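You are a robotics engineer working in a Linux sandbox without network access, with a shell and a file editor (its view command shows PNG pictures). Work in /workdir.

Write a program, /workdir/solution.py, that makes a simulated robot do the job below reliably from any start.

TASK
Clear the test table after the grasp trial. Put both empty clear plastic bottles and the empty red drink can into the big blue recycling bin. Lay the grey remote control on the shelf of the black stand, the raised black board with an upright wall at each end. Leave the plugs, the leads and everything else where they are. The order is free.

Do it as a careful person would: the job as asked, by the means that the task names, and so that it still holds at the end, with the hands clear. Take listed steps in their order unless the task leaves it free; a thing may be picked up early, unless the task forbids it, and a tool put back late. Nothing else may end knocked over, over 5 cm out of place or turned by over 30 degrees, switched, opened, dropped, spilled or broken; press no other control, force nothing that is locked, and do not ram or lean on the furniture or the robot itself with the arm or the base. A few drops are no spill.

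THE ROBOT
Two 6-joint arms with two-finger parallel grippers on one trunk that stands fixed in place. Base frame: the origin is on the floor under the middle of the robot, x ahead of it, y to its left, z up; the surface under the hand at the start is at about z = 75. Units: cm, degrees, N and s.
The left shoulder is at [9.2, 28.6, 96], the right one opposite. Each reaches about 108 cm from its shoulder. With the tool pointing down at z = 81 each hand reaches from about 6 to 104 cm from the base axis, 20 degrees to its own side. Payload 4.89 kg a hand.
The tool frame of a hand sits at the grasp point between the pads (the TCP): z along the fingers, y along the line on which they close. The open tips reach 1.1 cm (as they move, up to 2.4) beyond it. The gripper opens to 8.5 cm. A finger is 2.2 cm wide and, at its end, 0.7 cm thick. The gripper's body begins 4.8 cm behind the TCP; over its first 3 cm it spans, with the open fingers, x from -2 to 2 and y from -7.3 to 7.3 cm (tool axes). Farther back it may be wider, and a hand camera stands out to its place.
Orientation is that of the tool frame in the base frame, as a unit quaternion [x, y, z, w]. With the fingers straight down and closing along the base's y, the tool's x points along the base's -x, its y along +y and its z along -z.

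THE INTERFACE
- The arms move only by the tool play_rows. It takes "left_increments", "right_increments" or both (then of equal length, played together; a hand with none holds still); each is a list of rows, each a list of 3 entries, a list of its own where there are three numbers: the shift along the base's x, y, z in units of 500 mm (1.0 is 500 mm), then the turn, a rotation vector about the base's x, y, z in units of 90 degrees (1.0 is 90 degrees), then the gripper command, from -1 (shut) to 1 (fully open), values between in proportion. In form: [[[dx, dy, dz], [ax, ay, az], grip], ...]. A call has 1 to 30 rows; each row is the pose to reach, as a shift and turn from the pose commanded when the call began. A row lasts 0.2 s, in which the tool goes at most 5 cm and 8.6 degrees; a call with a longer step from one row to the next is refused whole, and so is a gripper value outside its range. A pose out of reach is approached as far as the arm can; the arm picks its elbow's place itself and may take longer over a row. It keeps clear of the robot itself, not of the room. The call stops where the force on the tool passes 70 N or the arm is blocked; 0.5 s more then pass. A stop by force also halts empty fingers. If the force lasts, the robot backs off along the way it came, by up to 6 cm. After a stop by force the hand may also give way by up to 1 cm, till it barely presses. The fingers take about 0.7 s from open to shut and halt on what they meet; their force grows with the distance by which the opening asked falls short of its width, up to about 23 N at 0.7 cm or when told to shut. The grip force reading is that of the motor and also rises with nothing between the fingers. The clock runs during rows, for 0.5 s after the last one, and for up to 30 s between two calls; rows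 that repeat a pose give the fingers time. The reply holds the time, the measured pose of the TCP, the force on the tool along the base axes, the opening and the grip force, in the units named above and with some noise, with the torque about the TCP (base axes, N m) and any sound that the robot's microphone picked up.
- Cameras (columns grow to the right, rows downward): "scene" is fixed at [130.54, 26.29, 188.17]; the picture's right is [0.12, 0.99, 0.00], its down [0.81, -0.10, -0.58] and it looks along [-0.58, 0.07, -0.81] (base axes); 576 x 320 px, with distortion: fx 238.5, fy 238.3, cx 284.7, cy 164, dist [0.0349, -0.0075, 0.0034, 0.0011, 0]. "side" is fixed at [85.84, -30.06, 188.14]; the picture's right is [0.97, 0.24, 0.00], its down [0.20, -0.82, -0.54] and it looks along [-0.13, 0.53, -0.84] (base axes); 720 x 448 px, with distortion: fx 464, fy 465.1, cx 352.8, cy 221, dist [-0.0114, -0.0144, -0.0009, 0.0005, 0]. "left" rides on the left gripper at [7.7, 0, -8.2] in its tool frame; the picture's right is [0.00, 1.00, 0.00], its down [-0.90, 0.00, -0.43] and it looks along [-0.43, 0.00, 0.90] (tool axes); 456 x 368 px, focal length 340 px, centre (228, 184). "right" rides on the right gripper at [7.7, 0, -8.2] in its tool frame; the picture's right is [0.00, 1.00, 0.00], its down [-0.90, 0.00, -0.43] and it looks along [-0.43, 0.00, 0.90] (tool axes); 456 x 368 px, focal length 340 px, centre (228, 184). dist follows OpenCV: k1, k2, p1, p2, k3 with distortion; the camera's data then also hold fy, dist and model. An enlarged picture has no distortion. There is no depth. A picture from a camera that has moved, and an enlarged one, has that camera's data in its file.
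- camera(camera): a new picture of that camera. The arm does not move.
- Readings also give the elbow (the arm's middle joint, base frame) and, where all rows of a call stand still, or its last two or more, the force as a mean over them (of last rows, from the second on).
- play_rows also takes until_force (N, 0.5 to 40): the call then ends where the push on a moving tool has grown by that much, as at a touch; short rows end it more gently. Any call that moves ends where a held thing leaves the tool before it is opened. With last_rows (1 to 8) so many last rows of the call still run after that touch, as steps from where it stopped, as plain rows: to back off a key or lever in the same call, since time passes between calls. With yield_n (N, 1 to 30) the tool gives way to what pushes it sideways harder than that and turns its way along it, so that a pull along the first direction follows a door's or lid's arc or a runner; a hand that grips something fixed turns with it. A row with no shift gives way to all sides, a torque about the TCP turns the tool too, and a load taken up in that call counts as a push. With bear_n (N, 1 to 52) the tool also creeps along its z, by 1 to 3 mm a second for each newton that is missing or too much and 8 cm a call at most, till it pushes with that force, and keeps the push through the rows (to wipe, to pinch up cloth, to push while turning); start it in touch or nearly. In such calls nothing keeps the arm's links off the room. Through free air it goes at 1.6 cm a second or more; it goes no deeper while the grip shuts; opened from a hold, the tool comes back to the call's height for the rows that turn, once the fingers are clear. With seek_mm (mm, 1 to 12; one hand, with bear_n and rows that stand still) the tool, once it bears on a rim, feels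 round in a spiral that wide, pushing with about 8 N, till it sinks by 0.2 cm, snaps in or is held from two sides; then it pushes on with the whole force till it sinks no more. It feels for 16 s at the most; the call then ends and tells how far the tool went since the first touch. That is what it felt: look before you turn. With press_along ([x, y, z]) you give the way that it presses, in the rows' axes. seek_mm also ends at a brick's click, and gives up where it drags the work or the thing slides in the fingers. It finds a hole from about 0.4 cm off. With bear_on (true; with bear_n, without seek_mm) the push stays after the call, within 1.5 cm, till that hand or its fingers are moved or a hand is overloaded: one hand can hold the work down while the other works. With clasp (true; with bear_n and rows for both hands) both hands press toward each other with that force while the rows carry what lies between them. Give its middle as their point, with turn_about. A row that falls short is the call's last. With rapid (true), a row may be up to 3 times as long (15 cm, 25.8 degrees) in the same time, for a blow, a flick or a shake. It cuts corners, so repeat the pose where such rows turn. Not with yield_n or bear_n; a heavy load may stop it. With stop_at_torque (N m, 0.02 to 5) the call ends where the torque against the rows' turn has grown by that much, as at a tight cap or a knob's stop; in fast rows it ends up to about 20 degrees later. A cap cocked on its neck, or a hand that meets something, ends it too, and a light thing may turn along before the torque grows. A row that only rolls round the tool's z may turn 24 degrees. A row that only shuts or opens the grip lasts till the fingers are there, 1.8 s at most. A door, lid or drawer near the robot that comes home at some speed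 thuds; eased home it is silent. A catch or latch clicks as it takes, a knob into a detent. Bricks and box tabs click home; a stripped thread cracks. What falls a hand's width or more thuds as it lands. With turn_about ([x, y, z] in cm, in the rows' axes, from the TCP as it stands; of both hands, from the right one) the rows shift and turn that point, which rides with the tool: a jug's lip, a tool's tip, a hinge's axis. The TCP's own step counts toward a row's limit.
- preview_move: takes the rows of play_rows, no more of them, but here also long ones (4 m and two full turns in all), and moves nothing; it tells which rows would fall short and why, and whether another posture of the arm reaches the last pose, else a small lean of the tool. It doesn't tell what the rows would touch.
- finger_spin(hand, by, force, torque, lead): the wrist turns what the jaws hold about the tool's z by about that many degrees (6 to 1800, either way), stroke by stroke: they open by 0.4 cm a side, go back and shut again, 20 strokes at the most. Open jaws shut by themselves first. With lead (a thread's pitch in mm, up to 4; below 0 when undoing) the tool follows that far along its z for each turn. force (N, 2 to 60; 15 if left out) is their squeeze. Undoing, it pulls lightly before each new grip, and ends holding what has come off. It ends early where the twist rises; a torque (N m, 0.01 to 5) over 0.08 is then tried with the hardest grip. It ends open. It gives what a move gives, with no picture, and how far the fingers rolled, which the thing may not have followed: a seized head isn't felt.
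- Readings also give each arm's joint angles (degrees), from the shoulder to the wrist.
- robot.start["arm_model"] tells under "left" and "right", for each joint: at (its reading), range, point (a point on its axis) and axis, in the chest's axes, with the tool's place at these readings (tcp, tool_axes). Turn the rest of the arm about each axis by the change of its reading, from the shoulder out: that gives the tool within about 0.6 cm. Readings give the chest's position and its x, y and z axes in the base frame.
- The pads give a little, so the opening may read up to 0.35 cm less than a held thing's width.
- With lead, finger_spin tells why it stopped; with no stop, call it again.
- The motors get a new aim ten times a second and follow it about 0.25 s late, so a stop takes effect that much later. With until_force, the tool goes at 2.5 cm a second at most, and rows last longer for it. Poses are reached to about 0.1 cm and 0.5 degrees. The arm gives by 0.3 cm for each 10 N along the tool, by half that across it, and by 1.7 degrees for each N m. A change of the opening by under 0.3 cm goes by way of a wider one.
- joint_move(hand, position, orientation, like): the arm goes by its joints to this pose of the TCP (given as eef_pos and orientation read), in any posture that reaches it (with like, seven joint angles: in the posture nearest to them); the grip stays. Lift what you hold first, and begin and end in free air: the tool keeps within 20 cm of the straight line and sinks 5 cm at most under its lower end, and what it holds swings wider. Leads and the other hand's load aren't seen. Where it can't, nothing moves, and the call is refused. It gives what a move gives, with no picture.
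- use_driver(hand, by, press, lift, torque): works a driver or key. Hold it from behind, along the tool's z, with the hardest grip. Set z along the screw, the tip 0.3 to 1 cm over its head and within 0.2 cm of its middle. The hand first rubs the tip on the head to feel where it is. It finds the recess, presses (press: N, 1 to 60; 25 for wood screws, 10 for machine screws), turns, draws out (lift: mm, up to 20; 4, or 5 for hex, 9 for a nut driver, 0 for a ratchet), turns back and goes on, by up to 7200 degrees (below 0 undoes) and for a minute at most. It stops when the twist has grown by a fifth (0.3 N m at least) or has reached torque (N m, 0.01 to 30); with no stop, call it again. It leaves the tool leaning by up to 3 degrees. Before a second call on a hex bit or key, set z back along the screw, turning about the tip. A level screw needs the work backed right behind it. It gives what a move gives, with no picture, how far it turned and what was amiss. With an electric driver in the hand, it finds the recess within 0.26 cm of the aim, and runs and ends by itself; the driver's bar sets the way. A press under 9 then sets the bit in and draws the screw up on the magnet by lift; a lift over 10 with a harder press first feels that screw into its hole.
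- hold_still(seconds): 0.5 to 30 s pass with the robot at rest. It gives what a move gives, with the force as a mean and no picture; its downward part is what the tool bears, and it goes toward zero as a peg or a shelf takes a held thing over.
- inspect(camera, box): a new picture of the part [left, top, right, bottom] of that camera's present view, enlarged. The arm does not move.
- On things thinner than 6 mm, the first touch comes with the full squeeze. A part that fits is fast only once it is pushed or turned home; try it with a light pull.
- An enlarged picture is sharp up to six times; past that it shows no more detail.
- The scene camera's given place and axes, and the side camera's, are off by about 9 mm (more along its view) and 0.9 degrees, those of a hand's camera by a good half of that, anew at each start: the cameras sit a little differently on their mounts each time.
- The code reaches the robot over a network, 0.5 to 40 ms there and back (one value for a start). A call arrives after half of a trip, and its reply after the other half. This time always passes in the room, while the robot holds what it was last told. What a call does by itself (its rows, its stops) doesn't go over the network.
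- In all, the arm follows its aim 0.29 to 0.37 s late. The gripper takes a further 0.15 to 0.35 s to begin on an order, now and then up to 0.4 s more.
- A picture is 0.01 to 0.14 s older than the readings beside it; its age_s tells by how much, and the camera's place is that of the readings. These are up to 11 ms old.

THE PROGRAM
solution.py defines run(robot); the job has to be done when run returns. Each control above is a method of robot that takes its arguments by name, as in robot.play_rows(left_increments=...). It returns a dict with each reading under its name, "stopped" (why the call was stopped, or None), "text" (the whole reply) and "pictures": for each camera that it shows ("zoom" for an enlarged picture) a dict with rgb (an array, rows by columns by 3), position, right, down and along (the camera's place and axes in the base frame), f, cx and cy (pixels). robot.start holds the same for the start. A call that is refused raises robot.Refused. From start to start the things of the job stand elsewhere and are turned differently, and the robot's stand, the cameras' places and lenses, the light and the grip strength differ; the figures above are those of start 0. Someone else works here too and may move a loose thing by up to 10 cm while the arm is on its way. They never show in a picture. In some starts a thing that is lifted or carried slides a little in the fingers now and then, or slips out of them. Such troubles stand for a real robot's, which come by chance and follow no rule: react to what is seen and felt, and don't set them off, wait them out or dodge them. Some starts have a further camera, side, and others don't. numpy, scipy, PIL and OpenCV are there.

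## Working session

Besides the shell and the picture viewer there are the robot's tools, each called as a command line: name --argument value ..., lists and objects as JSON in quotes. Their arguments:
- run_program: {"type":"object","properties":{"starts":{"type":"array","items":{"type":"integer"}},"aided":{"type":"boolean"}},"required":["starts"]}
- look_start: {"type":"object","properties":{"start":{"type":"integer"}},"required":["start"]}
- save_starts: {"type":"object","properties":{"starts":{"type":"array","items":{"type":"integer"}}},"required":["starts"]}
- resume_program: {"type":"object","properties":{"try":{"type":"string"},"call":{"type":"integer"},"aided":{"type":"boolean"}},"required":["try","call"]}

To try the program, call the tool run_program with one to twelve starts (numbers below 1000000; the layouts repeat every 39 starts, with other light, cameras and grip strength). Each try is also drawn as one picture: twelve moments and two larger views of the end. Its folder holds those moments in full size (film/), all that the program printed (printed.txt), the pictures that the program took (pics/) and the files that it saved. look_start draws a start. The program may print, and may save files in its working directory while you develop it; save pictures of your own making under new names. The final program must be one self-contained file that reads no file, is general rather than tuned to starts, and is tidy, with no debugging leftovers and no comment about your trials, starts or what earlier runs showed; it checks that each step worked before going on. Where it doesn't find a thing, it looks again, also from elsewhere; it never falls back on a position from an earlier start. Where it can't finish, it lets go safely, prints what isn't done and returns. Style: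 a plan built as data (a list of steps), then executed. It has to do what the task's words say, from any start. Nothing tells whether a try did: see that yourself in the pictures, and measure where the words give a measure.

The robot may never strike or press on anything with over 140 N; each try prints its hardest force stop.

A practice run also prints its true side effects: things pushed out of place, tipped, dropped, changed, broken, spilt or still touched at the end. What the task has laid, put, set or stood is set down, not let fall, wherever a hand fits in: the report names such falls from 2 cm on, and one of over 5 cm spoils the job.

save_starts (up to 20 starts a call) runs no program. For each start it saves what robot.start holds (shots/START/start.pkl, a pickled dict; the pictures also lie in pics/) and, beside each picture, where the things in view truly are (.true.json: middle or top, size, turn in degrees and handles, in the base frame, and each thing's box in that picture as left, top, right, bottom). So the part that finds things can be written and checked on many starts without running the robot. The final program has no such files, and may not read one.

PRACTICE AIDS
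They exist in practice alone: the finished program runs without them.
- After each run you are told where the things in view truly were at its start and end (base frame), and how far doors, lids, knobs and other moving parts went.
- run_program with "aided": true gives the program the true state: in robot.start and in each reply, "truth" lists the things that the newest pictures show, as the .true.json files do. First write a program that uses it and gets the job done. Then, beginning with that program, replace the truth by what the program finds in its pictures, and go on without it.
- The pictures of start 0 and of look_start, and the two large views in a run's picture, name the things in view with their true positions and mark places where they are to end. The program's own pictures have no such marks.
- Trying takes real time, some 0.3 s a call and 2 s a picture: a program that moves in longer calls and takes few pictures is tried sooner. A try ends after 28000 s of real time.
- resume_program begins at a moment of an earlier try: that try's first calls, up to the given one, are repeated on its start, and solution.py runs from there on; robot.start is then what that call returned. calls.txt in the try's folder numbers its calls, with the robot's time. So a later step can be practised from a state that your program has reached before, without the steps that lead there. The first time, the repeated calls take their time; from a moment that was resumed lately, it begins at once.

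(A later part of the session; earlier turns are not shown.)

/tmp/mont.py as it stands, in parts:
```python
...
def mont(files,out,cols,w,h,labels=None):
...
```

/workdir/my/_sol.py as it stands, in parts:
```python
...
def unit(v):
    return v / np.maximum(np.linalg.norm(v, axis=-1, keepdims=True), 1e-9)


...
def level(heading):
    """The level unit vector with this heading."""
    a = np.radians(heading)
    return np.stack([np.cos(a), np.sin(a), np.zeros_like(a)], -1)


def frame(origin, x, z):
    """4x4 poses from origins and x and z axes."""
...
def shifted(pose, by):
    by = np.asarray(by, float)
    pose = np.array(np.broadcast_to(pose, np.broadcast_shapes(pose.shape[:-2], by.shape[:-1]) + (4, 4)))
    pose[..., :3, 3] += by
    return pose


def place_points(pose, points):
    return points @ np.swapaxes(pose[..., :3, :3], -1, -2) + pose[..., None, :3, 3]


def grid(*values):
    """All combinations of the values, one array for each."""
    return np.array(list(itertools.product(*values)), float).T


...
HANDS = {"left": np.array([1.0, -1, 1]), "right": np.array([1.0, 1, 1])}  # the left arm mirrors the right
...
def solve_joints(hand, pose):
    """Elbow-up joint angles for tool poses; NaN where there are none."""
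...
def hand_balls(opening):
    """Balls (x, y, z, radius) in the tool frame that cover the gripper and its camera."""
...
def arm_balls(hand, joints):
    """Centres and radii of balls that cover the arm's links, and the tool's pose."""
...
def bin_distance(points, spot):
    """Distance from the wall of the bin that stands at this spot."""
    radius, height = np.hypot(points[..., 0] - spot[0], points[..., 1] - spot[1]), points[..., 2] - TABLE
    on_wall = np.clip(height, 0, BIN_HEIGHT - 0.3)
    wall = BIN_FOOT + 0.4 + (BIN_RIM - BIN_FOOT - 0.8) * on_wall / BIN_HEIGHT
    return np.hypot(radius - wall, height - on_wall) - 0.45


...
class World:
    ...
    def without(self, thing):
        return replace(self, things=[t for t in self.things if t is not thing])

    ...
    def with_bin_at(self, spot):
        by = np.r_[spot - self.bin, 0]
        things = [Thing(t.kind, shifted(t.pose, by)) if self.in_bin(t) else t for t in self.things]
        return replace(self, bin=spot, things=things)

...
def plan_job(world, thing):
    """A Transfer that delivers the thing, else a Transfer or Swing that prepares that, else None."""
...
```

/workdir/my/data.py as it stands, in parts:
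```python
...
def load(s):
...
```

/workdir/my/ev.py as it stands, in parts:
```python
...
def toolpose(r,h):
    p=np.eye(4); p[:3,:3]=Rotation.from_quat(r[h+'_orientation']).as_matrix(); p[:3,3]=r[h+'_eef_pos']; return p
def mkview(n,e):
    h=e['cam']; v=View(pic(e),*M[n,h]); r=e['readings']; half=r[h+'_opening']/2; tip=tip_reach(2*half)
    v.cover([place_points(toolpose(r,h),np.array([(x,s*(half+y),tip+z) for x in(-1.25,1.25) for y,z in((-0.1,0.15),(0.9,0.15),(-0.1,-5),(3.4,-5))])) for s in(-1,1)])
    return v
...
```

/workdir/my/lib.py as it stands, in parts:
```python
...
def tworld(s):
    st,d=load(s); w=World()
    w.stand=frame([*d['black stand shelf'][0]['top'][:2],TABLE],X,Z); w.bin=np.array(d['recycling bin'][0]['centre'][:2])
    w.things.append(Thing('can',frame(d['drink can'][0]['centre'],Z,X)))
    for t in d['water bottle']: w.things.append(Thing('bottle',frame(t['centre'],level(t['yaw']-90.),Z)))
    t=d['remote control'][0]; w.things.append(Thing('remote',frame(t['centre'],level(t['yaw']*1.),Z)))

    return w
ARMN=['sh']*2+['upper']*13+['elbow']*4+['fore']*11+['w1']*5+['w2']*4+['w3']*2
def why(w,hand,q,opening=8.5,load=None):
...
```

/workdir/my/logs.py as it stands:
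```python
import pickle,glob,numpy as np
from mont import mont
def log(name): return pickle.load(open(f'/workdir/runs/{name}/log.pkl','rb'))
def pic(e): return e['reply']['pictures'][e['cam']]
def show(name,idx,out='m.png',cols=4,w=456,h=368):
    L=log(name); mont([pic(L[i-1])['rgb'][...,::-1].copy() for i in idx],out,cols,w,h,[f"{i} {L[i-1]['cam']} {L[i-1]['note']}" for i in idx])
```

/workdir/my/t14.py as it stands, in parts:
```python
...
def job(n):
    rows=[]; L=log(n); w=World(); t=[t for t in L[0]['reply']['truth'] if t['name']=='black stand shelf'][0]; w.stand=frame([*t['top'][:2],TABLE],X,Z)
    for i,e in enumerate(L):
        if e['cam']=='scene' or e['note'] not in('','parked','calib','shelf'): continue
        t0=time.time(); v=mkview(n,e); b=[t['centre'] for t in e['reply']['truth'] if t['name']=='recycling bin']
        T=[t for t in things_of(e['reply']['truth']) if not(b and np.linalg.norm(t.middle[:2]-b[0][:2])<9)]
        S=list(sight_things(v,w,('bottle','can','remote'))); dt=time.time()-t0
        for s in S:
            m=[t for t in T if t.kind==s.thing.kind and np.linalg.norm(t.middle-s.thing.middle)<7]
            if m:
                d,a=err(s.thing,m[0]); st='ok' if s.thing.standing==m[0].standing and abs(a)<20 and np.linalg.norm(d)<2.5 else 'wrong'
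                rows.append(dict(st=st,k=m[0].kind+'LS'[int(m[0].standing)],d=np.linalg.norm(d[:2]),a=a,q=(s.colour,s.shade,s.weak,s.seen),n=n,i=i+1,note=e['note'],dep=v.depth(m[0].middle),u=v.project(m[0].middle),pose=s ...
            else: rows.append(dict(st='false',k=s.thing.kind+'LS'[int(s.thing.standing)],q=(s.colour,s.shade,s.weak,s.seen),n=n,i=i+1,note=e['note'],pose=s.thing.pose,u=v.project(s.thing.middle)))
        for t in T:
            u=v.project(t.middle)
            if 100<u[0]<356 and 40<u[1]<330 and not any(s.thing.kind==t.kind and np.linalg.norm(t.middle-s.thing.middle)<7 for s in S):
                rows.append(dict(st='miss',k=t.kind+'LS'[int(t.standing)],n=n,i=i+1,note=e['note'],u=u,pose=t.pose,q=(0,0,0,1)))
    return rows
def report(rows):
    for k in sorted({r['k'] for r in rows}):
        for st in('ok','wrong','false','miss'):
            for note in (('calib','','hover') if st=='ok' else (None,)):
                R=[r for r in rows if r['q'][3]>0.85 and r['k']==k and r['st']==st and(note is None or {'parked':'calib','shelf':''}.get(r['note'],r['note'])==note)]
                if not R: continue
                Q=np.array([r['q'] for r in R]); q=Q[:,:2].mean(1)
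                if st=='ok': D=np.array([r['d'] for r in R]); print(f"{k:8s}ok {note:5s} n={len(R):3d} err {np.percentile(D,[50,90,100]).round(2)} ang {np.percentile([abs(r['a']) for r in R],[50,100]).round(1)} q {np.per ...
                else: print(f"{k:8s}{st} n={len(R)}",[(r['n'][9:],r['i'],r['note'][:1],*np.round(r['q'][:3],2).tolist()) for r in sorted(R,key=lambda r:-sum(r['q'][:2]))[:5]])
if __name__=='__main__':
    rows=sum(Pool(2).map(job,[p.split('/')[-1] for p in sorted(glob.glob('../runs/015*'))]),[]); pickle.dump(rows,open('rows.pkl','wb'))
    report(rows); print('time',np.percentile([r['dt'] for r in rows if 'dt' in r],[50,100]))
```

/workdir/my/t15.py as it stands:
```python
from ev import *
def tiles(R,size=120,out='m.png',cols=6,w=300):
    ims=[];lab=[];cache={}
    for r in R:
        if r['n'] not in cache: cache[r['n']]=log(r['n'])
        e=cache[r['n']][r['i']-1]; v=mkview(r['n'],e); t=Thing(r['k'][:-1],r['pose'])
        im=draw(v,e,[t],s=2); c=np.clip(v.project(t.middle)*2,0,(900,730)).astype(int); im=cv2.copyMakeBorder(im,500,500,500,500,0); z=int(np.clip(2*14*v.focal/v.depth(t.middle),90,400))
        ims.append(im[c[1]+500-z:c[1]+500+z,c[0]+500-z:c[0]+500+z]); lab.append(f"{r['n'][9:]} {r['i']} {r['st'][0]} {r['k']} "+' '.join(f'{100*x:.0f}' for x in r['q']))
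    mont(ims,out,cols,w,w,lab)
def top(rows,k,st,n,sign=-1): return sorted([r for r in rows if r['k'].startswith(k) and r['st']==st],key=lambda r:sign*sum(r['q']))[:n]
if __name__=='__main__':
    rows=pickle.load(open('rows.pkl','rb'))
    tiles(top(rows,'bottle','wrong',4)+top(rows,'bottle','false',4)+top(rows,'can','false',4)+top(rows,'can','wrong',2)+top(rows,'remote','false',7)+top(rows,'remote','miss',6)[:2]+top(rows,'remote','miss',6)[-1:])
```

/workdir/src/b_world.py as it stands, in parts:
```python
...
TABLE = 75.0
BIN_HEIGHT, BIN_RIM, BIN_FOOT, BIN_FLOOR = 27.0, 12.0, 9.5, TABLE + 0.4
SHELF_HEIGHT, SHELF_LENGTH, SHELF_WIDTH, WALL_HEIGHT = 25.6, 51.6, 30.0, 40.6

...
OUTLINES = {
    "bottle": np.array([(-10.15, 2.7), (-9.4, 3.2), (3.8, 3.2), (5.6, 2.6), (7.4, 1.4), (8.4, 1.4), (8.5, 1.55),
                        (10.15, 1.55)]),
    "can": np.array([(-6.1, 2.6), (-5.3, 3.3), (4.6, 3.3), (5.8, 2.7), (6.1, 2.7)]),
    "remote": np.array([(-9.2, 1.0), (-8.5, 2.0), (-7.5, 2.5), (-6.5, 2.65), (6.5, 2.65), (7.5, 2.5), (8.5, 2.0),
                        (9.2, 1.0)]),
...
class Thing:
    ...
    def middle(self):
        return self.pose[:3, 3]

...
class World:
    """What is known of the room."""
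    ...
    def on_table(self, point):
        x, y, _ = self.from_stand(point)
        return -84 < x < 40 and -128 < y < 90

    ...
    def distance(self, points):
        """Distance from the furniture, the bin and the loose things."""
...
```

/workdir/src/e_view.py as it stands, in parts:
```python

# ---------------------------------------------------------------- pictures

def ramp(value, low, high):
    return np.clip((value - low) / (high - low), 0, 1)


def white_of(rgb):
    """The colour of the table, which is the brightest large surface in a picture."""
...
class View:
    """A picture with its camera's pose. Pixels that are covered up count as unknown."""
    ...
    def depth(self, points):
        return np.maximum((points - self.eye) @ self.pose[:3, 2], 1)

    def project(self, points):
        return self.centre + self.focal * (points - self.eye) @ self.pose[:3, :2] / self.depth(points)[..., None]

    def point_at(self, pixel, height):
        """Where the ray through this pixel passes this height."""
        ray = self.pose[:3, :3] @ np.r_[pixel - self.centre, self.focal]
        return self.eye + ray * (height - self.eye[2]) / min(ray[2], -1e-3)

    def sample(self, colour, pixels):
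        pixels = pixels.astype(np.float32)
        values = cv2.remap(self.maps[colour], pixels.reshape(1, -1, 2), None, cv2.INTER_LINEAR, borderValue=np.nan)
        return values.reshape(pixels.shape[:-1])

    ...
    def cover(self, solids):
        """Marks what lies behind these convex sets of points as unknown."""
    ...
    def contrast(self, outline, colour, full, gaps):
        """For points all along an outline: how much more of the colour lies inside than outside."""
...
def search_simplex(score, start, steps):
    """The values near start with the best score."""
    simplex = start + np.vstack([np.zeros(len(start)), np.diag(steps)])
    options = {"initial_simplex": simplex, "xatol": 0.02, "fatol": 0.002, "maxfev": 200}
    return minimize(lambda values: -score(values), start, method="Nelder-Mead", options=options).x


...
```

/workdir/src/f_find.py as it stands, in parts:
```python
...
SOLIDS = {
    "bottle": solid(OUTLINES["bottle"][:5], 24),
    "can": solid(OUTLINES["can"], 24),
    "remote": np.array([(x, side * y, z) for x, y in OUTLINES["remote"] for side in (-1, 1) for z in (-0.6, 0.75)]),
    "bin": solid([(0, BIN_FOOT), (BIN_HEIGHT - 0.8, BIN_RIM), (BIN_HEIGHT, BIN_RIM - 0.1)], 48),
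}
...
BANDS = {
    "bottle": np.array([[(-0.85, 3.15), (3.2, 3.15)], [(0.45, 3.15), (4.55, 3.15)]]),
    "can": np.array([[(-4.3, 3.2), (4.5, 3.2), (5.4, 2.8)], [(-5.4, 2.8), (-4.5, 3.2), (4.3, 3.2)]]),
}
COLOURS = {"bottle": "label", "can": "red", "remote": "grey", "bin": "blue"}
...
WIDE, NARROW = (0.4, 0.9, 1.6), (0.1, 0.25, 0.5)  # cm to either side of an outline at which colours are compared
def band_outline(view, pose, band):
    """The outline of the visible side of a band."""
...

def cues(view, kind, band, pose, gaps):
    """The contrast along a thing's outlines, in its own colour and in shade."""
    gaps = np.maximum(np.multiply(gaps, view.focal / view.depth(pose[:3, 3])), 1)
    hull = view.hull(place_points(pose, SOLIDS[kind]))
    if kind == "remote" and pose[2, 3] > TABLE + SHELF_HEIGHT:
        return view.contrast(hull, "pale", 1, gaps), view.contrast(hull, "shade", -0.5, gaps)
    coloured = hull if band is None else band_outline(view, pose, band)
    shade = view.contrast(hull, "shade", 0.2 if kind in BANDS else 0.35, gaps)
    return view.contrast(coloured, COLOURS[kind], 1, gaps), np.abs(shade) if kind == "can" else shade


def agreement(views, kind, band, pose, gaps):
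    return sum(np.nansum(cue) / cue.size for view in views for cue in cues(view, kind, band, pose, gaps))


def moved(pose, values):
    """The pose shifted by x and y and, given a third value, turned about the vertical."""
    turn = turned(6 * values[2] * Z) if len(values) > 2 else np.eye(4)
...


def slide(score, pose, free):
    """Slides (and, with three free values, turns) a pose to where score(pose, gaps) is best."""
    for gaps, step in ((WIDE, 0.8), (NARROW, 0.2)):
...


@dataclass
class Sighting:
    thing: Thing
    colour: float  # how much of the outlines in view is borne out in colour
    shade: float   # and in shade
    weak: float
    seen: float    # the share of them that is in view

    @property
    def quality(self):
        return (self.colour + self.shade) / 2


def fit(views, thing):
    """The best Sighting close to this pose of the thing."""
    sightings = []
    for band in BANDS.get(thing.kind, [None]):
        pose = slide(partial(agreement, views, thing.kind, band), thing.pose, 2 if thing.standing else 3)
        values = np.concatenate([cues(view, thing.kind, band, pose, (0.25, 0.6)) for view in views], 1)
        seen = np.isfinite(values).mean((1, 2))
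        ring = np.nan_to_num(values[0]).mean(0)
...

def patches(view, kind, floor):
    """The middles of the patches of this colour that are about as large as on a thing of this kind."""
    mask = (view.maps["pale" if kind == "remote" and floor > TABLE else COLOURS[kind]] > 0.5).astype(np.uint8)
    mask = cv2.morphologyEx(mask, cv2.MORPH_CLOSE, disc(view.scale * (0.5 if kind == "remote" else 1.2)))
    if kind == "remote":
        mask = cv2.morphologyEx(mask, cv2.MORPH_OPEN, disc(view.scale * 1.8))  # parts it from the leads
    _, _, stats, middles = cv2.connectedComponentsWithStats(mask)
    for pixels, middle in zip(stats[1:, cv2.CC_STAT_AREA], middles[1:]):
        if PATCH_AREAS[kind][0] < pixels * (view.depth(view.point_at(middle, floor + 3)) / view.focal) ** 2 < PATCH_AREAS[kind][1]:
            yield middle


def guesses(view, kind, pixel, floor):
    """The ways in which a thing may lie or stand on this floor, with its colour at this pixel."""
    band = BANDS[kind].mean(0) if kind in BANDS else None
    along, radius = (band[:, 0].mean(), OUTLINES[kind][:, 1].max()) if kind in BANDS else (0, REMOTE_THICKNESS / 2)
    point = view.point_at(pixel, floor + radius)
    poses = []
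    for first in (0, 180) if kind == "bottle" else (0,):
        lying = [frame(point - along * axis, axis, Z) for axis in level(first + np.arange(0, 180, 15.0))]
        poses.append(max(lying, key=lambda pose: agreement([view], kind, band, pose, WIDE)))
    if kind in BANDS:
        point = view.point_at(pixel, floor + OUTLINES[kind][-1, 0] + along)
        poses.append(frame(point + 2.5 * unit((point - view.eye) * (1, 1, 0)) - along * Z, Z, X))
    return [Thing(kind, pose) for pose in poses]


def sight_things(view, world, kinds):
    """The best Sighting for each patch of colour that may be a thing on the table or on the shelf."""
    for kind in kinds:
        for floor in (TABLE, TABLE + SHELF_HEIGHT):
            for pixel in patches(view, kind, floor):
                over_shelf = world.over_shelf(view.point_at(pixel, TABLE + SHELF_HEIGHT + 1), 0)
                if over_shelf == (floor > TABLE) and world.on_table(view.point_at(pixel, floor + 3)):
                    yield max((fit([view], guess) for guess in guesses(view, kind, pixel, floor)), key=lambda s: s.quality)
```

View /workdir/my/m.png

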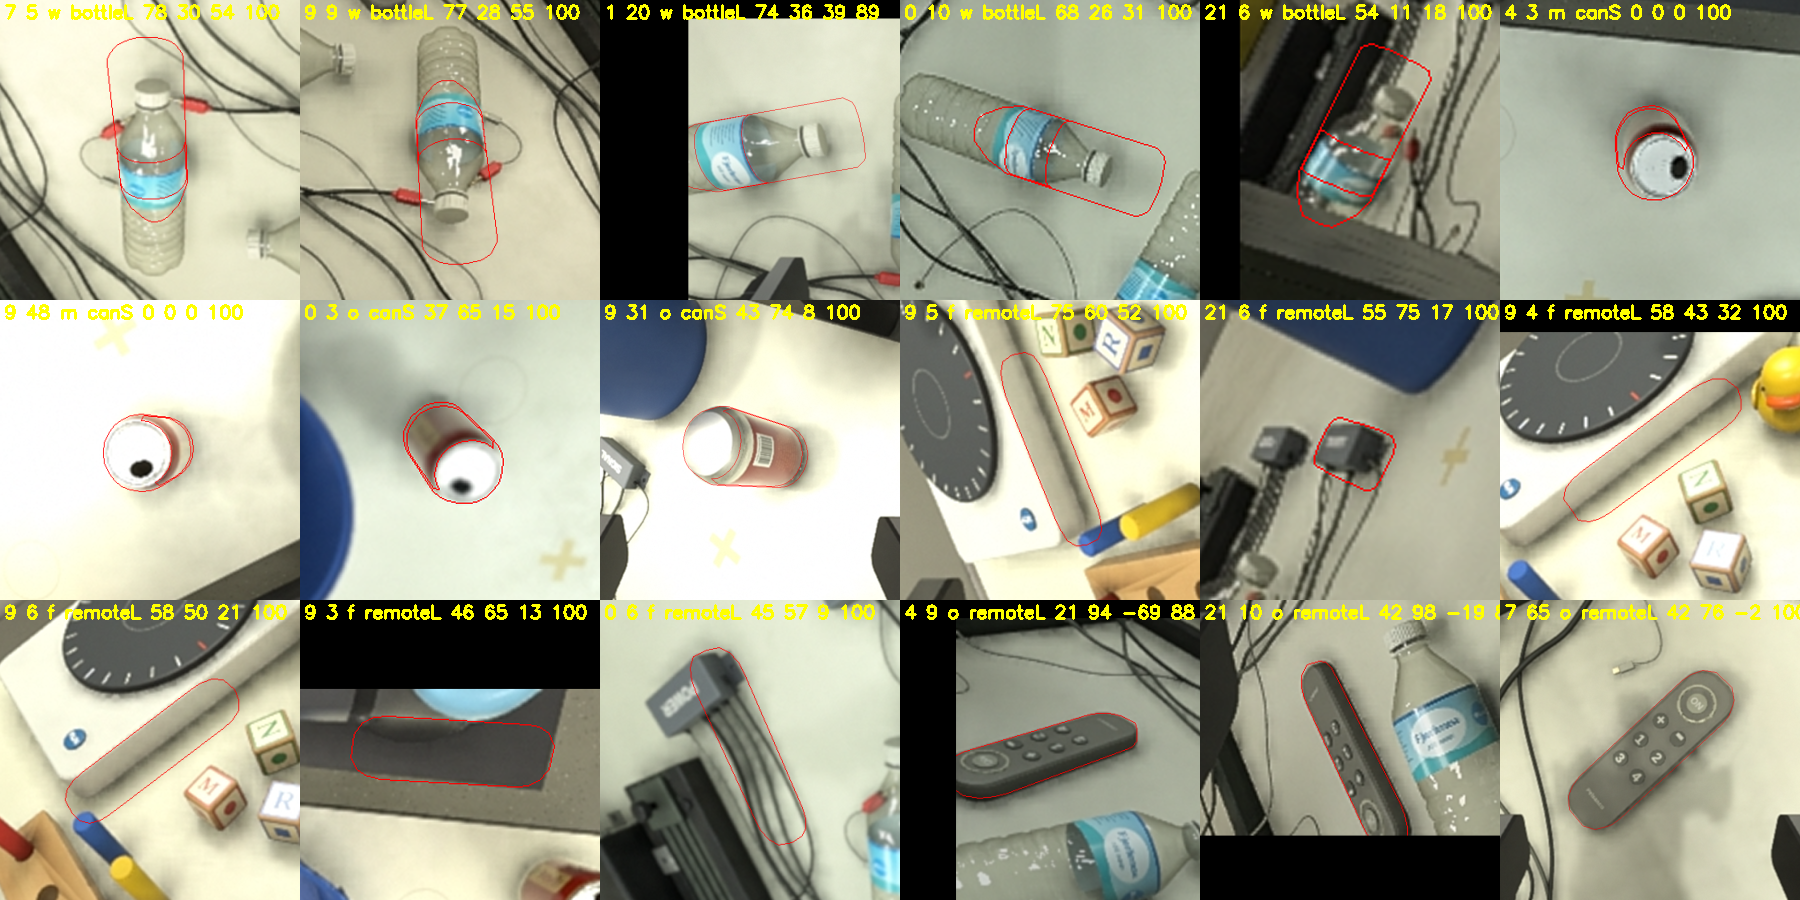

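```bash
cd /workdir; python - <<'E'
s=open('src/f_find.py').read()
a=s.index('def cues'); b=s.index('def agreement')
s=s[:a]+'''def cues(view, kind, band, pose, gaps):
    """The contrast along a thing's outlines, in its own colour and in shade."""
    gaps = np.maximum(np.multiply(gaps, view.focal / view.depth(pose[:3, 3])), 1)
    hull = view.hull(place_points(pose, SOLIDS[kind]))
    if kind == "remote":  # darker than the table, lighter than the shelf
        return [view.contrast(hull, "shade", 0.35 if pose[2, 3] < TABLE + SHELF_HEIGHT else -0.35, gaps)]
    if kind == "bin":
        return [view.contrast(hull, "blue", 1, gaps)]
    shade = view.contrast(hull, "shade", 0.2, gaps)
    return [view.contrast(band_outline(view, pose, band), COLOURS[kind], 1, gaps), abs(shade) if kind == "can" else shade]


'''+s[b:]
a=s.index('@dataclass\nclass Sighting'); b=s.index('def patches')
s=s[:a]+'''@dataclass
class Sighting:
    thing: Thing
    quality: float  # how much of its outlines in view the pictures bear out, from 0 to 1
    seen: float     # the share of the outlines that is in view


def fit(views, thing):
    """The best Sighting close to this pose of the thing."""
    sightings = []
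    for band in BANDS.get(thing.kind, [None]):
        pose = slide(partial(agreement, views, thing.kind, band), thing.pose, 2 if thing.standing else 3)
        values = np.concatenate([cues(view, thing.kind, band, pose, (0.25, 0.6)) for view in views], 1)
        seen = np.isfinite(values).mean((1, 2))
        borne_out = np.maximum(np.nan_to_num(values).mean((1, 2)), 0) / np.maximum(seen, 0.5 / len(views))
        sightings.append(Sighting(Thing(thing.kind, pose), borne_out[0] * borne_out[-1], seen.mean()))
    return max(sightings, key=lambda sighting: sighting.quality)


'''+s[b:]
a=s.index('    poses = []\n'); b=s.index('def sight_things')
s=s[:a]+'''    lying = [frame(point - (along + slid) * axis, axis, Z) for axis in level(np.arange(0, 360, 15.0)) for slid in (-1.2, 0, 1.2)]
    poses = [max(lying, key=lambda pose: agreement([view], kind, band, pose, WIDE))]
    if kind == "bottle":
        poses.append(frame(poses[0][:3] @ (2 * along, 0, 0, 1), -poses[0][:3, 0], Z))
    if kind in BANDS:
        point = view.point_at(pixel, floor + OUTLINES[kind][-1, 0] + along)
        poses.append(frame(point + 2.5 * unit((point - view.eye) * (1, 1, 0)) - along * Z, Z, X))
    return [Thing(kind, pose) for pose in poses]


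'''+'''def sight_things(view, world, kinds):
    """The best Sighting for each patch of colour that may be a thing on the table or on the shelf."""
    furniture = World(world.stand)
    for kind, floor in itertools.product(kinds, (TABLE, TABLE + SHELF_HEIGHT)):
        for pixel in patches(view, kind, floor):
            over_shelf = world.over_shelf(view.point_at(pixel, TABLE + SHELF_HEIGHT + 1), 0)
            if over_shelf == (floor > TABLE) and world.on_table(view.point_at(pixel, floor + 3)):
                things = [t for t in guesses(view, kind, pixel, floor)
                          if furniture.distance(t.middle[None] + (t.middle[2] - floor) * Z) > -0.5]
                if things:
                    yield max((fit([view], thing) for thing in things), key=lambda sighting: sighting.quality)


def bin_at(spot):
    return Thing("bin", frame(np.r_[spot, TABLE], Z, X))


def sight_bin(views):
    """The best Sighting of the bin, begun from the largest blue patch in each view."""
    sightings = []
    for view in views:
        _, _, stats, middles = cv2.connectedComponentsWithStats((view.maps["blue"] > 0.5).astype(np.uint8))
        for pixel in middles[1:][np.argsort(-stats[1:, cv2.CC_STAT_AREA])[:1]]:
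            spots = view.point_at(pixel, TABLE + 0.6 * BIN_HEIGHT)[:2] + grid(*[np.arange(-12, 13, 2)] * 2).T
            spot = max(spots, key=lambda spot: agreement([view], "bin", None, bin_at(spot).pose, (1, 2, 3)))
            sightings.append(fit([view], bin_at(spot)))
    return max(sightings, key=lambda sighting: sighting.quality * sighting.seen, default=None)


def stand_faces(view, pose):
    """The outlines of the stand's black faces that are turned toward the camera: its near wall and its shelf."""
    outside = (view.eye - pose[:3, 3]) @ pose[:3, 0] < -SHELF_LENGTH / 2 - WALL_THICKNESS
    sides = (-SHELF_WIDTH / 2, SHELF_WIDTH / 2)
    wall = grid([-SHELF_LENGTH / 2 - WALL_THICKNESS * outside], sides, (0 if outside else SHELF_HEIGHT, WALL_HEIGHT))
    shelf = grid((-SHELF_LENGTH / 2, SHELF_LENGTH / 2), sides, [SHELF_HEIGHT])
    faces = [place_points(pose, face.T) for face in (wall, shelf)]
    return [view.hull(face) for face in faces if view.depth(face).min() > 5]


def stand_agreement(views, pose, gaps):
    """How well the edges of a stand at this pose part black from white."""
    total = 0
    for view in views:
        pixels = np.maximum(np.multiply(gaps, view.focal / np.linalg.norm(view.eye - pose[:3, 3] - 20 * Z)), 1)
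        total += sum(np.nan_to_num(view.contrast(face, "black", 1, pixels)).mean() for face in stand_faces(view, pose))
    return total


def rough_stand(views):
    """The pose anywhere on the table that suits the stand best."""
    poses = frame(grid(np.arange(76, 120, 4), np.arange(-80, 90, 4), [TABLE]).T, X, Z)
    pose = max(poses, key=lambda pose: stand_agreement(views, pose, (2, 4, 6)))
    return moved(pose, search_simplex(lambda v: stand_agreement(views, moved(pose, v), (1, 2, 3)), np.zeros(3), [2, 2, 0.5]))
'''
open('src/f_find.py','w').write(s)
s=open('src/e_view.py').read()
s=s.replace('''        "grey":''','''        "black": ramp(high, 0.62, 0.35) * ramp(b - r, 0.15, 0.08),
        "grey":''')
open('src/e_view.py','w').write(s)
s=open('src/b_world.py').read()
s=s.replace('SHELF_HEIGHT, SHELF_LENGTH, SHELF_WIDTH, WALL_HEIGHT = 25.6, 51.6, 30.0, 40.6','SHELF_HEIGHT, SHELF_LENGTH, SHELF_WIDTH, WALL_HEIGHT, WALL_THICKNESS = 25.6, 51.6, 30.0, 40.6, 1.2')
open('src/b_world.py','w').write(s)
s=open('my/t14.py').read()
s=s.replace('q=(s.colour,s.shade,s.weak,s.seen)','q=(s.quality,s.seen)').replace('q=(0,0,0,1)','q=(0,1)').replace("q=Q[:,:2].mean(1)","q=Q[:,0]").replace("-sum(r['q'][:2])","-r['q'][0]").replace("r['q'][3]>0.85","r['q'][1]>0.8").replace(''' col {np.percentile(Q[:,0],[0,10,50]).round(2)} sh {np.percentile(Q[:,1],[0,10,50]).round(2)} weak {np.percentile(Q[:,2],[0,10,50]).round(2)}''','').replace("*np.round(r['q'][:3],2)","*np.round(r['q'][:1],2)")
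open('my/t14.py','w').write(s)
s=open('my/t15.py').read().replace("sign*sum(r['q'])","sign*r['q'][0]"); open('my/t15.py','w').write(s)
E
cat >> my/ev.py <<'E'
BALL=unit(grid(*[(-1,0,1)]*3).T)
def robot_solids(r):
    out=[]
    for h in HANDS:
        c,rad,tool=arm_balls(h,np.delete(np.array(r[h+'_joint angles'],float),2))
        out+=list(c[:,None]+(rad[:,None,None]+1)*BALL)
    return out
def sceneview(p,r):
    K=np.array([[p['f'],0,p['cx']],[0,p['fy'],p['cy']],[0,0,1]]); K2=K.copy(); K2[1,1]=p['f']
    rgb=cv2.undistort(p['rgb'],K,np.array(p['dist']),None,K2); v=View(dict(p,rgb=rgb),white_of(rgb)); v.rgb=rgb
    v.cover(robot_solids(r)+[place_points(toolpose(r,h),hand_balls(8.5)[:,:3])+0 for h in HANDS]); return v
E
cd my; export OMP_NUM_THREADS=1; python t14.py; cat > t16.py <<'E'
from ev import *
def yaw(p): return np.degrees(np.arctan2(p[1,0],p[0,0]))
for s in STARTS:
    st,d=load(s); v=sceneview(st['pictures']['scene'],st); t=time.time()
    p=rough_stand([v]); b=sight_bin([v])
    print(s,(p[:2,3]-d['black stand shelf'][0]['top'][:2]).round(1),yaw(p).round(1),round(stand_agreement([v],p,(1,2)),2),'bin',(b.thing.middle[:2]-d['recycling bin'][0]['centre'][:2]).round(1),round(b.quality,2),round(b.seen,2),end=' | ' if STARTS.index(s)%2==0 else '\n')
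print()
for name in sorted(glob.glob('../runs/015*')):
    n=name.split('/')[-1]; L=log(n); T={t['name']:t for t in L[0]['reply']['truth']}
    sv=sceneview(pic(L[1]),L[1]['readings']); hv=[mkview(n,e) for e in L[2:11] if e['note']=='parked']
    p=rough_stand([sv]+hv); V=[mkview(n,e) for e in L if e['note'] in('parked','shelf') and e['cam']!='scene']
    f=slide(partial(stand_agreement,V),p,3); b=sight_bin(hv)
    print(n,[((q[:2,3]-T['black stand shelf']['top'][:2]).round(1),yaw(q).round(1).item()) for q in(p,f)],[round(float(stand_agreement([v],f,(.5,1))),2) for v in V],'bin',(b.thing.middle[:2]-T['recycling bin']['centre'][:2]).round(1),round(b.quality,2),round(b.seen,2))
E
python t16.py
```

```text
bottleL ok calib n= 67 err [0.35 1.26 1.5 ] ang [0.4 1.6] q [0.41 0.45 0.59]
bottleL ok       n= 16 err [0.12 0.19 0.22] ang [0.3 1. ] q [0.45 0.48 0.58]
bottleL wrong n=4 [('33', 7, 'p', 0.22), ('9', 7, 'p', 0.19), ('21', 6, 'c', 0.1), ('15', 6, 'c', 0.09)]
bottleL false n=25 [('1', 6, 'c', 0.13), ('4', 6, 'c', 0.1), ('9', 54, '', 0.06), ('0', 10, 'c', 0.06), ('4', 7, 'p', 0.05)]
bottleS ok       n= 12 err [0.13 0.17 0.39] ang [0. 0.] q [0.34 0.39 0.47]
bottleS false n=13 [('33', 20, '', 0.05), ('9', 54, '', 0.04), ('9', 45, '', 0.04), ('9', 31, '', 0.03), ('4', 3, 'p', 0.03)]
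canL    ok       n=  5 err [0.14 0.17 0.17] ang [0.5 1.2] q [0.69 0.7  0.8 ]
canL    false n=2 [('1', 7, 'p', 0.16), ('4', 59, '', 0.07)]
canS    ok calib n= 13 err [0.57 1.11 1.74] ang [0. 0.] q [0.24 0.41 0.53]
canS    ok       n= 21 err [0.19 0.31 0.54] ang [0. 0.] q [0.32 0.53 0.68]
canS    false n=44 [('33', 3, 'p', 0.2), ('21', 7, 'p', 0.15), ('1', 6, 'c', 0.12), ('15', 6, 'c', 0.12), ('4', 6, 'c', 0.12)]
canS    miss n=2 [('4', 3, 'p', 0), ('9', 48, '', 0)]
remoteL ok calib n= 19 err [0.65 1.36 1.45] ang [0.5 2.3] q [0.79 0.86 0.97]
remoteL ok       n= 38 err [0.15 0.25 0.36] ang [0.3 1.1] q [0.48 0.61 0.76]
remoteL false n=77 [('9', 3, 'p', 0.42), ('1', 9, 'c', 0.36), ('4', 9, 'c', 0.35), ('9', 31, '', 0.35), ('0', 6, 'c', 0.34)]
remoteL miss n=1 [('1', 10, 'c', 0)]
time [1.34577632 4.05362034]
0 [ 0.6 -1. ] 0.4 0.97 bin [ 3.  -1.1] 0.3 0.89 | 1 [-0.7 -1.5] 0.4 0.66 bin [-0.4 -1.3] 0.4 0.74
3 [  2.7 -25.2] -2.9 0.42 bin [ 1.9 -0.7] 0.5 1.0 | 4 [-12.5 -60.5] 2.5 0.38 bin [ 0.6 -1.7] 0.57 0.87
5 [-2.3 -2.7] 0.0 0.84 bin [-5.7 -3.8] 0.12 0.91 | 6 [1.2 0.8] 0.4 0.97 bin [1.9 1.7] 0.34 0.88
7 [2.1 2.8] -0.3 0.85 bin [2.6 3.1] 0.21 0.89 | 8 [0.8 0.3] 0.8 0.91 bin [ 1.3 -1.4] 0.15 0.95
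9 [0.9 0.9] -1.1 1.03 bin [2.  2.1] 0.31 0.85 | 10 [-2.7 -1.5] -1.6 0.92 bin [-3.5 -0.5] 0.21 0.91
11 [-0.3 -0.7] 0.7 1.09 bin [ 0.2 -0.6] 0.22 0.99 | 12 [-0.  -1.2] -0.9 0.84 bin [-0.3 -2.2] 0.29 1.0
13 [  2.2 -28.1] 1.0 0.48 bin [-0.3 -2.1] 0.4 0.91 | 14 [0.2 0.9] 0.8 0.94 bin [1.1 1.2] 0.22 1.0
15 [  3.2 -20.3] 1.4 0.48 bin [ 0.4 -1.9] 0.34 1.0 | 16 [1.2 1.5] -1.2 0.97 bin [0.8 1.7] 0.45 1.0
17 [-18.    2.3] -3.4 0.67 bin [2.7 1.5] 0.29 1.0 | 18 [ 0.2 -0.3] -1.3 0.84 bin [ 0.1 -0.3] 0.14 1.0
19 [-1.2 -1.2] 0.2 0.93 bin [-2.3 -3.2] 0.25 1.0 | 20 [-0.3  0.1] -0.7 1.21 bin [-0.1  1.1] 0.19 1.0
21 [ 0.8 -0.4] -1.0 0.87 bin [1.9 0.8] 0.37 1.0 | 22 [-1.4 -0.3] -0.1 1.07 bin [ 0.9 -1.2] 0.18 1.0
23 [0.5 0.6] -1.9 1.02 bin [-1.4  2.2] 0.14 1.0 | 24 [ 0.  -0.7] 0.4 0.97 bin [-2.1 -1.8] 0.13 1.0
25 [-1.1 -0.5] -1.0 1.22 bin [-2.2 -0.5] 0.17 0.89 | 26 [  3.8 -29.7] 0.2 0.52 bin [-1.1 -1.4] 0.38 1.0
27 [-1.4 -0.1] -0.0 0.8 bin [-2.  -0.1] 0.3 1.0 | 28 [0.5 1.2] 1.2 0.82 bin [0.7 0.4] 0.25 0.96
29 [ 0.4 -2.5] -2.0 0.84 bin [ 0.1 -0.6] 0.33 0.83 | 30 [-0.9 -0.8] -0.4 0.95 bin [-1.5 -0.7] 0.37 1.0
31 [ 1.2 -1.7] -0.9 0.8 bin [ 1.8 -1.2] 0.22 1.0 | 32 [-10.4 -61.1] -5.2 0.58 bin [0.5 1. ] 0.46 0.88
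33 [ 2.4 -1.3] -0.7 0.48 bin [0.6 1.9] 0.45 1.0 | 34 [ -9.5 -67.1] -4.8 0.59 bin [1.5 0.2] 0.43 0.82
36 [ -9.4 -65.7] -5.0 0.63 bin [-0.6  1. ] 0.39 1.0 | 37 [0.4 1.3] -0.8 0.89 bin [0.1 1.4] 0.15 0.88
38 [-0.8  0.1] -0.5 1.04 bin [-2.8 -0.1] 0.26 1.0 | 
015_start0 [(array([ 0.4, -0.9]), 0.2), (array([-0.4,  0. ]), -0.1)] [0.14, 0.0, 0.25] bin [-0.2 -0.4] 0.66 1.0
015_start1 [(array([-0.6, -0.5]), -1.6), (array([-0.3,  0.2]), -0.6)] [0.3, 0.07, 0.43] bin [-0.   0.5] 0.68 0.66
015_start15 [(array([ 0.7, -5.1]), -0.5), (array([-0.3, -4. ]), 0.7)] [0.18, 0.17, 0.12] bin [-0.2  0.1] 0.62 1.0
015_start21 [(array([-20.1,  -0.5]), 1.4), (array([-19.7,   0.2]), -0.1)] [0.05, 0.18, 0.28] bin [ 0.1 -0.1] 0.65 1.0
015_start33 [(array([0.2, 0.2]), -3.0), (array([-0.1,  0. ]), -0.9)] [0.33, 0.0, 0.29] bin [0.  0.4] 0.61 0.89
015_start4 [(array([-0.1,  1.1]), 1.5), (array([-0. , -0.1]), -1.1)] [0.39, 0.09, 0.49] bin [ 0.2 -0.2] 0.73 0.82
015_start7 [(array([1.1, 2.2]), 0.4), (array([0.6, 2.1]), 6.8)] [0.11, 0.0, 0.09] bin [-0.1 -0.6] 0.65 1.0
015_start9 [(array([1.3, 0.7]), -0.5), (array([ 0.6, -0.2]), -0.6)] [0.39, 0.0] bin [0.1 0.2] 0.33 1.0
```

```bash
cd /workdir; python - <<'E'
s=open('src/f_find.py').read()
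a=s.index('def stand_faces')
s=s[:a]+'''def stand_faces():
    """The stand's black faces, each as its normal and a grid of points from corner to corner."""
    end, side, outer = SHELF_LENGTH / 2, SHELF_WIDTH / 2, SHELF_LENGTH / 2 + WALL_THICKNESS
    boxes = [(-X, (-outer, -side, 0), (-outer, side, WALL_HEIGHT)), (X, (-end, -side, SHELF_HEIGHT), (-end, side, WALL_HEIGHT)),
             (Z, (-end, -side, SHELF_HEIGHT), (end, side, SHELF_HEIGHT)), (Y, (-outer, side, 0), (outer, side, SHELF_HEIGHT)),
             (-X, (end, -side, SHELF_HEIGHT), (end, side, WALL_HEIGHT))]
    return [(normal, grid(*[np.unique(np.linspace(a, b, 7)) for a, b in zip(low, high)]).T) for normal, low, high in boxes]


STAND_FACES = stand_faces()


def stand_agreement(views, pose, gaps):
    """How well a stand at this pose explains the black in the views and its edges."""
    total = 0
    for view, (normal, points) in itertools.product(views, STAND_FACES):
        points = place_points(pose, points)
        if (view.eye - points[0]) @ pose[:3, :3] @ normal > 5 and view.depth(points).min() > 5:
            scale, outline = view.focal / view.depth(points).mean(), view.hull(points)
            edges = np.nan_to_num(view.contrast(outline, "black", 1, np.maximum(np.multiply(gaps, scale), 1))).mean()
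            inside = view.project(0.85 * points + 0.15 * points.mean(0))
            white = np.nansum(1 - view.sample("black", inside)) / len(inside)
            total += (edges - white) * cv2.arcLength(outline, False) / scale / 100
    return total


def rough_stand(views):
    """The pose anywhere on the table that suits the stand best."""
    poses = frame(grid(np.arange(76, 120, 4), np.arange(-80, 90, 4), [TABLE]).T, X, Z)
    pose = max(poses, key=lambda pose: stand_agreement(views, pose, (2, 4, 6)))
    return moved(pose, search_simplex(lambda v: stand_agreement(views, moved(pose, v), (1, 2, 3)), np.zeros(3), [2, 2, 0.5]))
'''
open('src/f_find.py','w').write(s)
s=open('src/e_view.py').read()
s=s.replace('"black": ramp(high, 0.62, 0.35) * ramp(b - r, 0.15, 0.08)','"black": ramp(high, 0.7, 0.45)')
open('src/e_view.py','w').write(s)
s=open('my/t16.py').read()
s=s.replace(''','bin',(b.thing.middle[:2]-d['recycling bin'][0]['centre'][:2]).round(1),round(b.quality,2),round(b.seen,2),end=' | ' if STARTS.index(s)%2==0''',''',end=' | ' if STARTS.index(s)%4<3''').replace('; b=sight_bin([v])','')
open('my/t16.py','w').write(s)
E
cd my; export OMP_NUM_THREADS=1; time python t16.py
```

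```text
0 [ 0.3 -0.8] 0.6 1.14 | 1 [-0.6 -1.3] 0.2 1.08 | 3 [ 0.9 -2.1] 0.7 0.77 | 4 [-0.4 -1. ] -0.4 1.0
5 [-2.5 -2.3] 0.9 1.19 | 6 [0.5 1.2] 1.7 1.03 | 7 [2.6 2. ] 0.5 0.96 | 8 [ 0.5 -0.1] 2.7 1.13
9 [0.8 0.8] -0.3 1.11 | 10 [-2.7 -1.8] -2.1 1.16 | 11 [-0.3 -1. ] 1.4 1.22 | 12 [-0.3 -1.3] 0.6 1.25
13 [ 0.2 -3.8] -0.9 0.55 | 14 [0.3 0.9] 0.6 1.06 | 15 [ 0.6 -4.3] 0.8 0.75 | 16 [2.2 1.6] -0.9 1.28
17 [1.2 2. ] -1.9 0.63 | 18 [ 0.4 -0.6] -1.7 0.78 | 19 [-1.5 -2. ] -0.3 1.16 | 20 [-0.8 -0.1] -0.7 1.51
21 [ 0.6 -0.2] 0.5 0.9 | 22 [-1.3 -0.3] 0.0 1.14 | 23 [0.4 0.7] -1.8 1.17 | 24 [-0.5 -0.9] 0.7 1.0
25 [-0.8 -0.7] -0.9 1.44 | 26 [-0.7 -4.9] -0.2 0.64 | 27 [-1.5 -0. ] 0.2 0.9 | 28 [0.3 1. ] 1.6 1.01
29 [-0.1 -1.4] -2.3 0.59 | 30 [-1.  -1.1] -0.2 1.32 | 31 [ 1.1 -1.2] -0.1 0.72 | 32 [-0.2  0.2] -1.0 0.8
33 [-0.2  2.4] -0.1 0.4 | 34 [ 1.3 -1.5] -2.0 0.87 | 36 [-0.7  1.2] -0.9 0.87 | 37 [0.1 0.6] 0.7 1.09
38 [-2.3 -0.6] -0.4 0.54 | 
015_start0 [(array([-0.5, -0.7]), -0.4), (array([-0.7,  0. ]), -0.0)] [0.16, 0.0, 0.34] bin [-0.2 -0.4] 0.66 1.0
015_start1 [(array([-0.6,  0.3]), -1.0), (array([-0.2,  0.1]), -1.1)] [0.32, 0.1, 0.47] bin [-0.   0.5] 0.68 0.66
015_start15 [(array([ 0.6, -4.3]), 0.6), (array([-0.4, -3.7]), 1.1)] [0.25, 0.26, -0.13] bin [-0.2  0.1] 0.62 1.0
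015_start21 [(array([0.3, 0.1]), 1.8), (array([0.6, 0.2]), -0.1)] [0.1, 0.25, 0.52] bin [ 0.1 -0.1] 0.65 1.0
015_start33 [(array([0.8, 1. ]), -2.2), (array([-0.9, -0.1]), -0.2)] [0.32, 0.0, 0.44] bin [0.  0.4] 0.61 0.89
015_start4 [(array([-0.4, -0.4]), -0.5), (array([-0.1, -0.1]), -1.0)] [0.41, 0.16, 0.5] bin [ 0.2 -0.2] 0.73 0.82
015_start7 [(array([2.1, 2.2]), 1.0), (array([2.9, 0.3]), -0.0)] [0.0, 0.0, 0.41] bin [-0.1 -0.6] 0.65 1.0
015_start9 [(array([0.6, 0.7]), -0.1), (array([ 0.5, -0.2]), -0.8)] [0.5, 0.0] bin [0.1 0.2] 0.33 1.0
real	0m45.714s
user	0m44.787s
sys	0m0.346s
```

```bash
cd /workdir/my; export OMP_NUM_THREADS=1; cat > t17.py <<'E'
from ev import *
def jq(r,h): return np.delete(np.array(r[h+'_joint angles'],float),2)
for n,idx in(('015_start0',(50,51,54,55,57,58)),('015_start7',(66,67,69,70))):
  L=log(n)
  for i in idx:
    e=L[i-1]; r=e['readings']; w=tworld(int(n[9:])); w.things=[]
    w.bin=np.array([t['centre'][:2] for x in L[:i-1] for t in x['reply']['truth'] if t['name']=='recycling bin'][-1])
    q=jq(r,'left'); c,rad,_=arm_balls('left',q); d=bin_distance(c,w.bin)-rad
    print(n,i,e['note'],w.bin,q.round(),'min',d.min().round(1),d.argmin(),ARMN[d.argmin()],c[d.argmin()].round(),[l for l in r['text'].split('\n') if 'block' in l or 'leant' in l], r['stopped'])
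w=tworld(0); w=w.with_bin_at(np.array([32.4,2.8])); th=w.things[3]; s=plan_job(w,th); 
for nm,p in(('hover',s.reach.hover),('goal',s.reach.goal),('end',shifted(s.reach.goal,s.stroke))):
    q=solve_joints('left',p); c,rad,_=arm_balls('left',q); d=bin_distance(c,w.bin)-rad; print(nm,why(w.without(th),'left',q,0),d[:22].round(1))
w=tworld(7); th=w.things[0]; p=plan_job(w,th); print(p.pick.hand,p.pick.score,p.place.score,p.destination)
q=solve_joints(p.pick.hand,p.pick.hover); print(why(w,p.pick.hand,q),why(w.without(th),p.pick.hand,q))
E
python t17.py; grep -n "blocked" ../runs/015_start0/calls.txt
```

```text
015_start0 50 hover [32.4  2.8] [ 12.  71.  38. 147.  76. -17.] min 3.5 11 upper [ 33.  22. 106.] [] None
015_start0 51 trouble [32.4  2.8] [ 12.  71.  37. 146.  76. -17.] min 3.5 11 upper [ 32.  22. 107.] [] None
015_start0 54 hover [31.7  1. ] [ 12.  71.  37. 146.  76. -17.] min 5.0 11 upper [ 33.  22. 106.] [] None
015_start0 55  [31.7  1. ] [  8.  63.  56. 156.  74. -20.] min 8.8 10 upper [ 29.  25. 109.] [] None
015_start0 57 hover [31.2 -0.2] [ 10.  66.  38. 128.  94.   9.] min 8.3 10 upper [ 29.  24. 108.] [] None
015_start0 58 lifted [31.2 -0.2] [ 10.  66.  37. 126.  94.   9.] min 8.2 10 upper [ 29.  24. 108.] [] None
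015_start7 66 hover [30.9  2.4] [  9.  78.  26. 149. 105.  15.] min 4.4 11 upper [ 35.  24. 102.] [] None
015_start7 67  [30.9  2.4] [ 12.  69.  47. 160. 107.  17.] min 4.4 11 upper [ 32.  22. 107.] [] None
015_start7 69 hover [30.5  1.8] [  8.  68.  37. 135.  77. -21.] min 6.8 10 upper [ 30.  25. 107.] [] None
015_start7 70 lifted [30.5  1.8] [  8.  68.  37. 134.  77. -21.] min 6.8 10 upper [ 30.  25. 107.] [] None
hover c=2.4 q=[ 12.  71.  37. 146.  76. 163.] 2.3 trunk-upper; 2.4 bin-upper [23.9 20.4 22.1 19.2 16.3 13.5 10.9  8.4  6.4  4.8  3.7  3.4  3.7  4.6
  5.9 14.5 10.9  7.6  4.7 17.4 17.9 19. ]
goal c=0.6 q=[ 13.  80.  30. 148.  76. 163.] 0.6 table-hand[-0.7 -0.4  2. ]; 0.6 bin-upper [23.9 20.5 22.2 19.1 16.2 13.3 10.6  8.1  5.9  4.   2.6  1.7  1.6  2.1
  3.2 13.1  9.2  5.5  1.8 16.1 17.2 18.9]
end c=0.3 q=[  7.  67.  57. 161.  73. 159.] 0.3 furn2-w1; 0.6 table-hand[-0.7 -0.4  2. ] [23.3 19.2 21.1 18.4 15.8 13.4 11.1  9.1  7.7  6.7  6.3  6.6  7.4  8.6
 10.2 18.5 15.  11.9  9.  21.3 21.3 21.9]
left 2.2043949033251704 2.085259643140063 functools.partial(<function reach_onto_table at 0x7f5432def100>, spot=array([34.8, 54.8]))
c=1.1 q=[-101.  -28.  148.  123.   58.  -85.] 1.1 bin-upper; 2.3 trunk-upper c=1.1 q=[-101.  -28.  148.  123.   58.  -85.] 1.1 bin-upper; 2.3 trunk-upper
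```

```bash
cd /workdir/my; export OMP_NUM_THREADS=1; cat > t18.py <<'E'
from ev import *
def jq(r,h): return np.delete(np.array(r[h+'_joint angles'],float),2)
ims=[]
for n,i,box in(('015_start0',51,(170,20,400,250)),('015_start0',55,(170,20,400,250)),('015_start7',67,(220,0,540,320))):
    e=log(n)[i-1]; v=sceneview(pic(e),e['readings']); s=4
    im=cv2.resize(v.rgb[...,::-1].copy(),None,fx=s,fy=s,interpolation=cv2.INTER_CUBIC)
    c,rad,_=arm_balls('left',jq(e['readings'],'left'))
    for a,b in((0,2),(2,15),(15,19),(19,30)):
        P=(c[a:b,None]+rad[a:b,None,None]*unit(grid(*[(-1,-.5,0,.5,1)]*3).T)).reshape(-1,3)
        cv2.polylines(im,[np.round((v.hull(P)+.5)*s).astype(np.int32)],False,(0,0,255),1)
    b=[t for t in e['reply']['truth'] if t['name']=='recycling bin'][0]
    cv2.polylines(im,[np.round((v.hull(place_points(bin_at(np.array(b['centre'][:2])).pose,SOLIDS['bin']))+.5)*s).astype(np.int32)],False,(0,255,0),1)
    ims.append(im[box[1]*s:box[3]*s,box[0]*s:box[2]*s]); print(b)
mont(ims,'m.png',3,620,620)
w=tworld(7); w=w.with_bin_at(np.array([30.9,2.4])); th=w.things[3]; s=plan_job(w,th)
q=solve_joints('left',s.reach.goal); c,rad,_=arm_balls('left',q); print(q.round(),(bin_distance(c,w.bin)-rad)[:22].round(1))
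E
python t18.py; grep -n "33[0-9]\.[0-9] s" ../runs/015_start0/calls.txt
```

```text
{'name': 'recycling bin', 'centre': [31.7, 1.0, 88.5], 'size': [24.0, 24.0, 27.0], 'yaw': -6.0, 'tilt': 0, 'foot_top_z': [75.0, 102.0]}
{'name': 'recycling bin', 'centre': [31.2, -0.2, 88.5], 'size': [24.0, 24.0, 27.0], 'yaw': -8.0, 'tilt': 0, 'foot_top_z': [75.0, 102.0]}
{'name': 'recycling bin', 'centre': [30.5, 1.8, 88.5], 'size': [24.0, 24.0, 27.0], 'yaw': -80.0, 'tilt': 0, 'foot_top_z': [75.0, 102.0]}
[  7.  88.  12. 140.  97.   8.] [22.5 18.2 20.2 17.5 14.9 12.5 10.3  8.5  7.1  6.1  5.6  5.7  6.4  7.5
  9.1 18.5 14.8 11.2  7.7 21.5 23.2 25.3]
140:140 330.0 s play_rows
141:141 330.0 s camera
142:142 331.7 s play_rows
143:143 332.8 s play_rows
144:144 332.8 s camera
145:145 332.9 s camera
146:146 335.0 s play_rows
```

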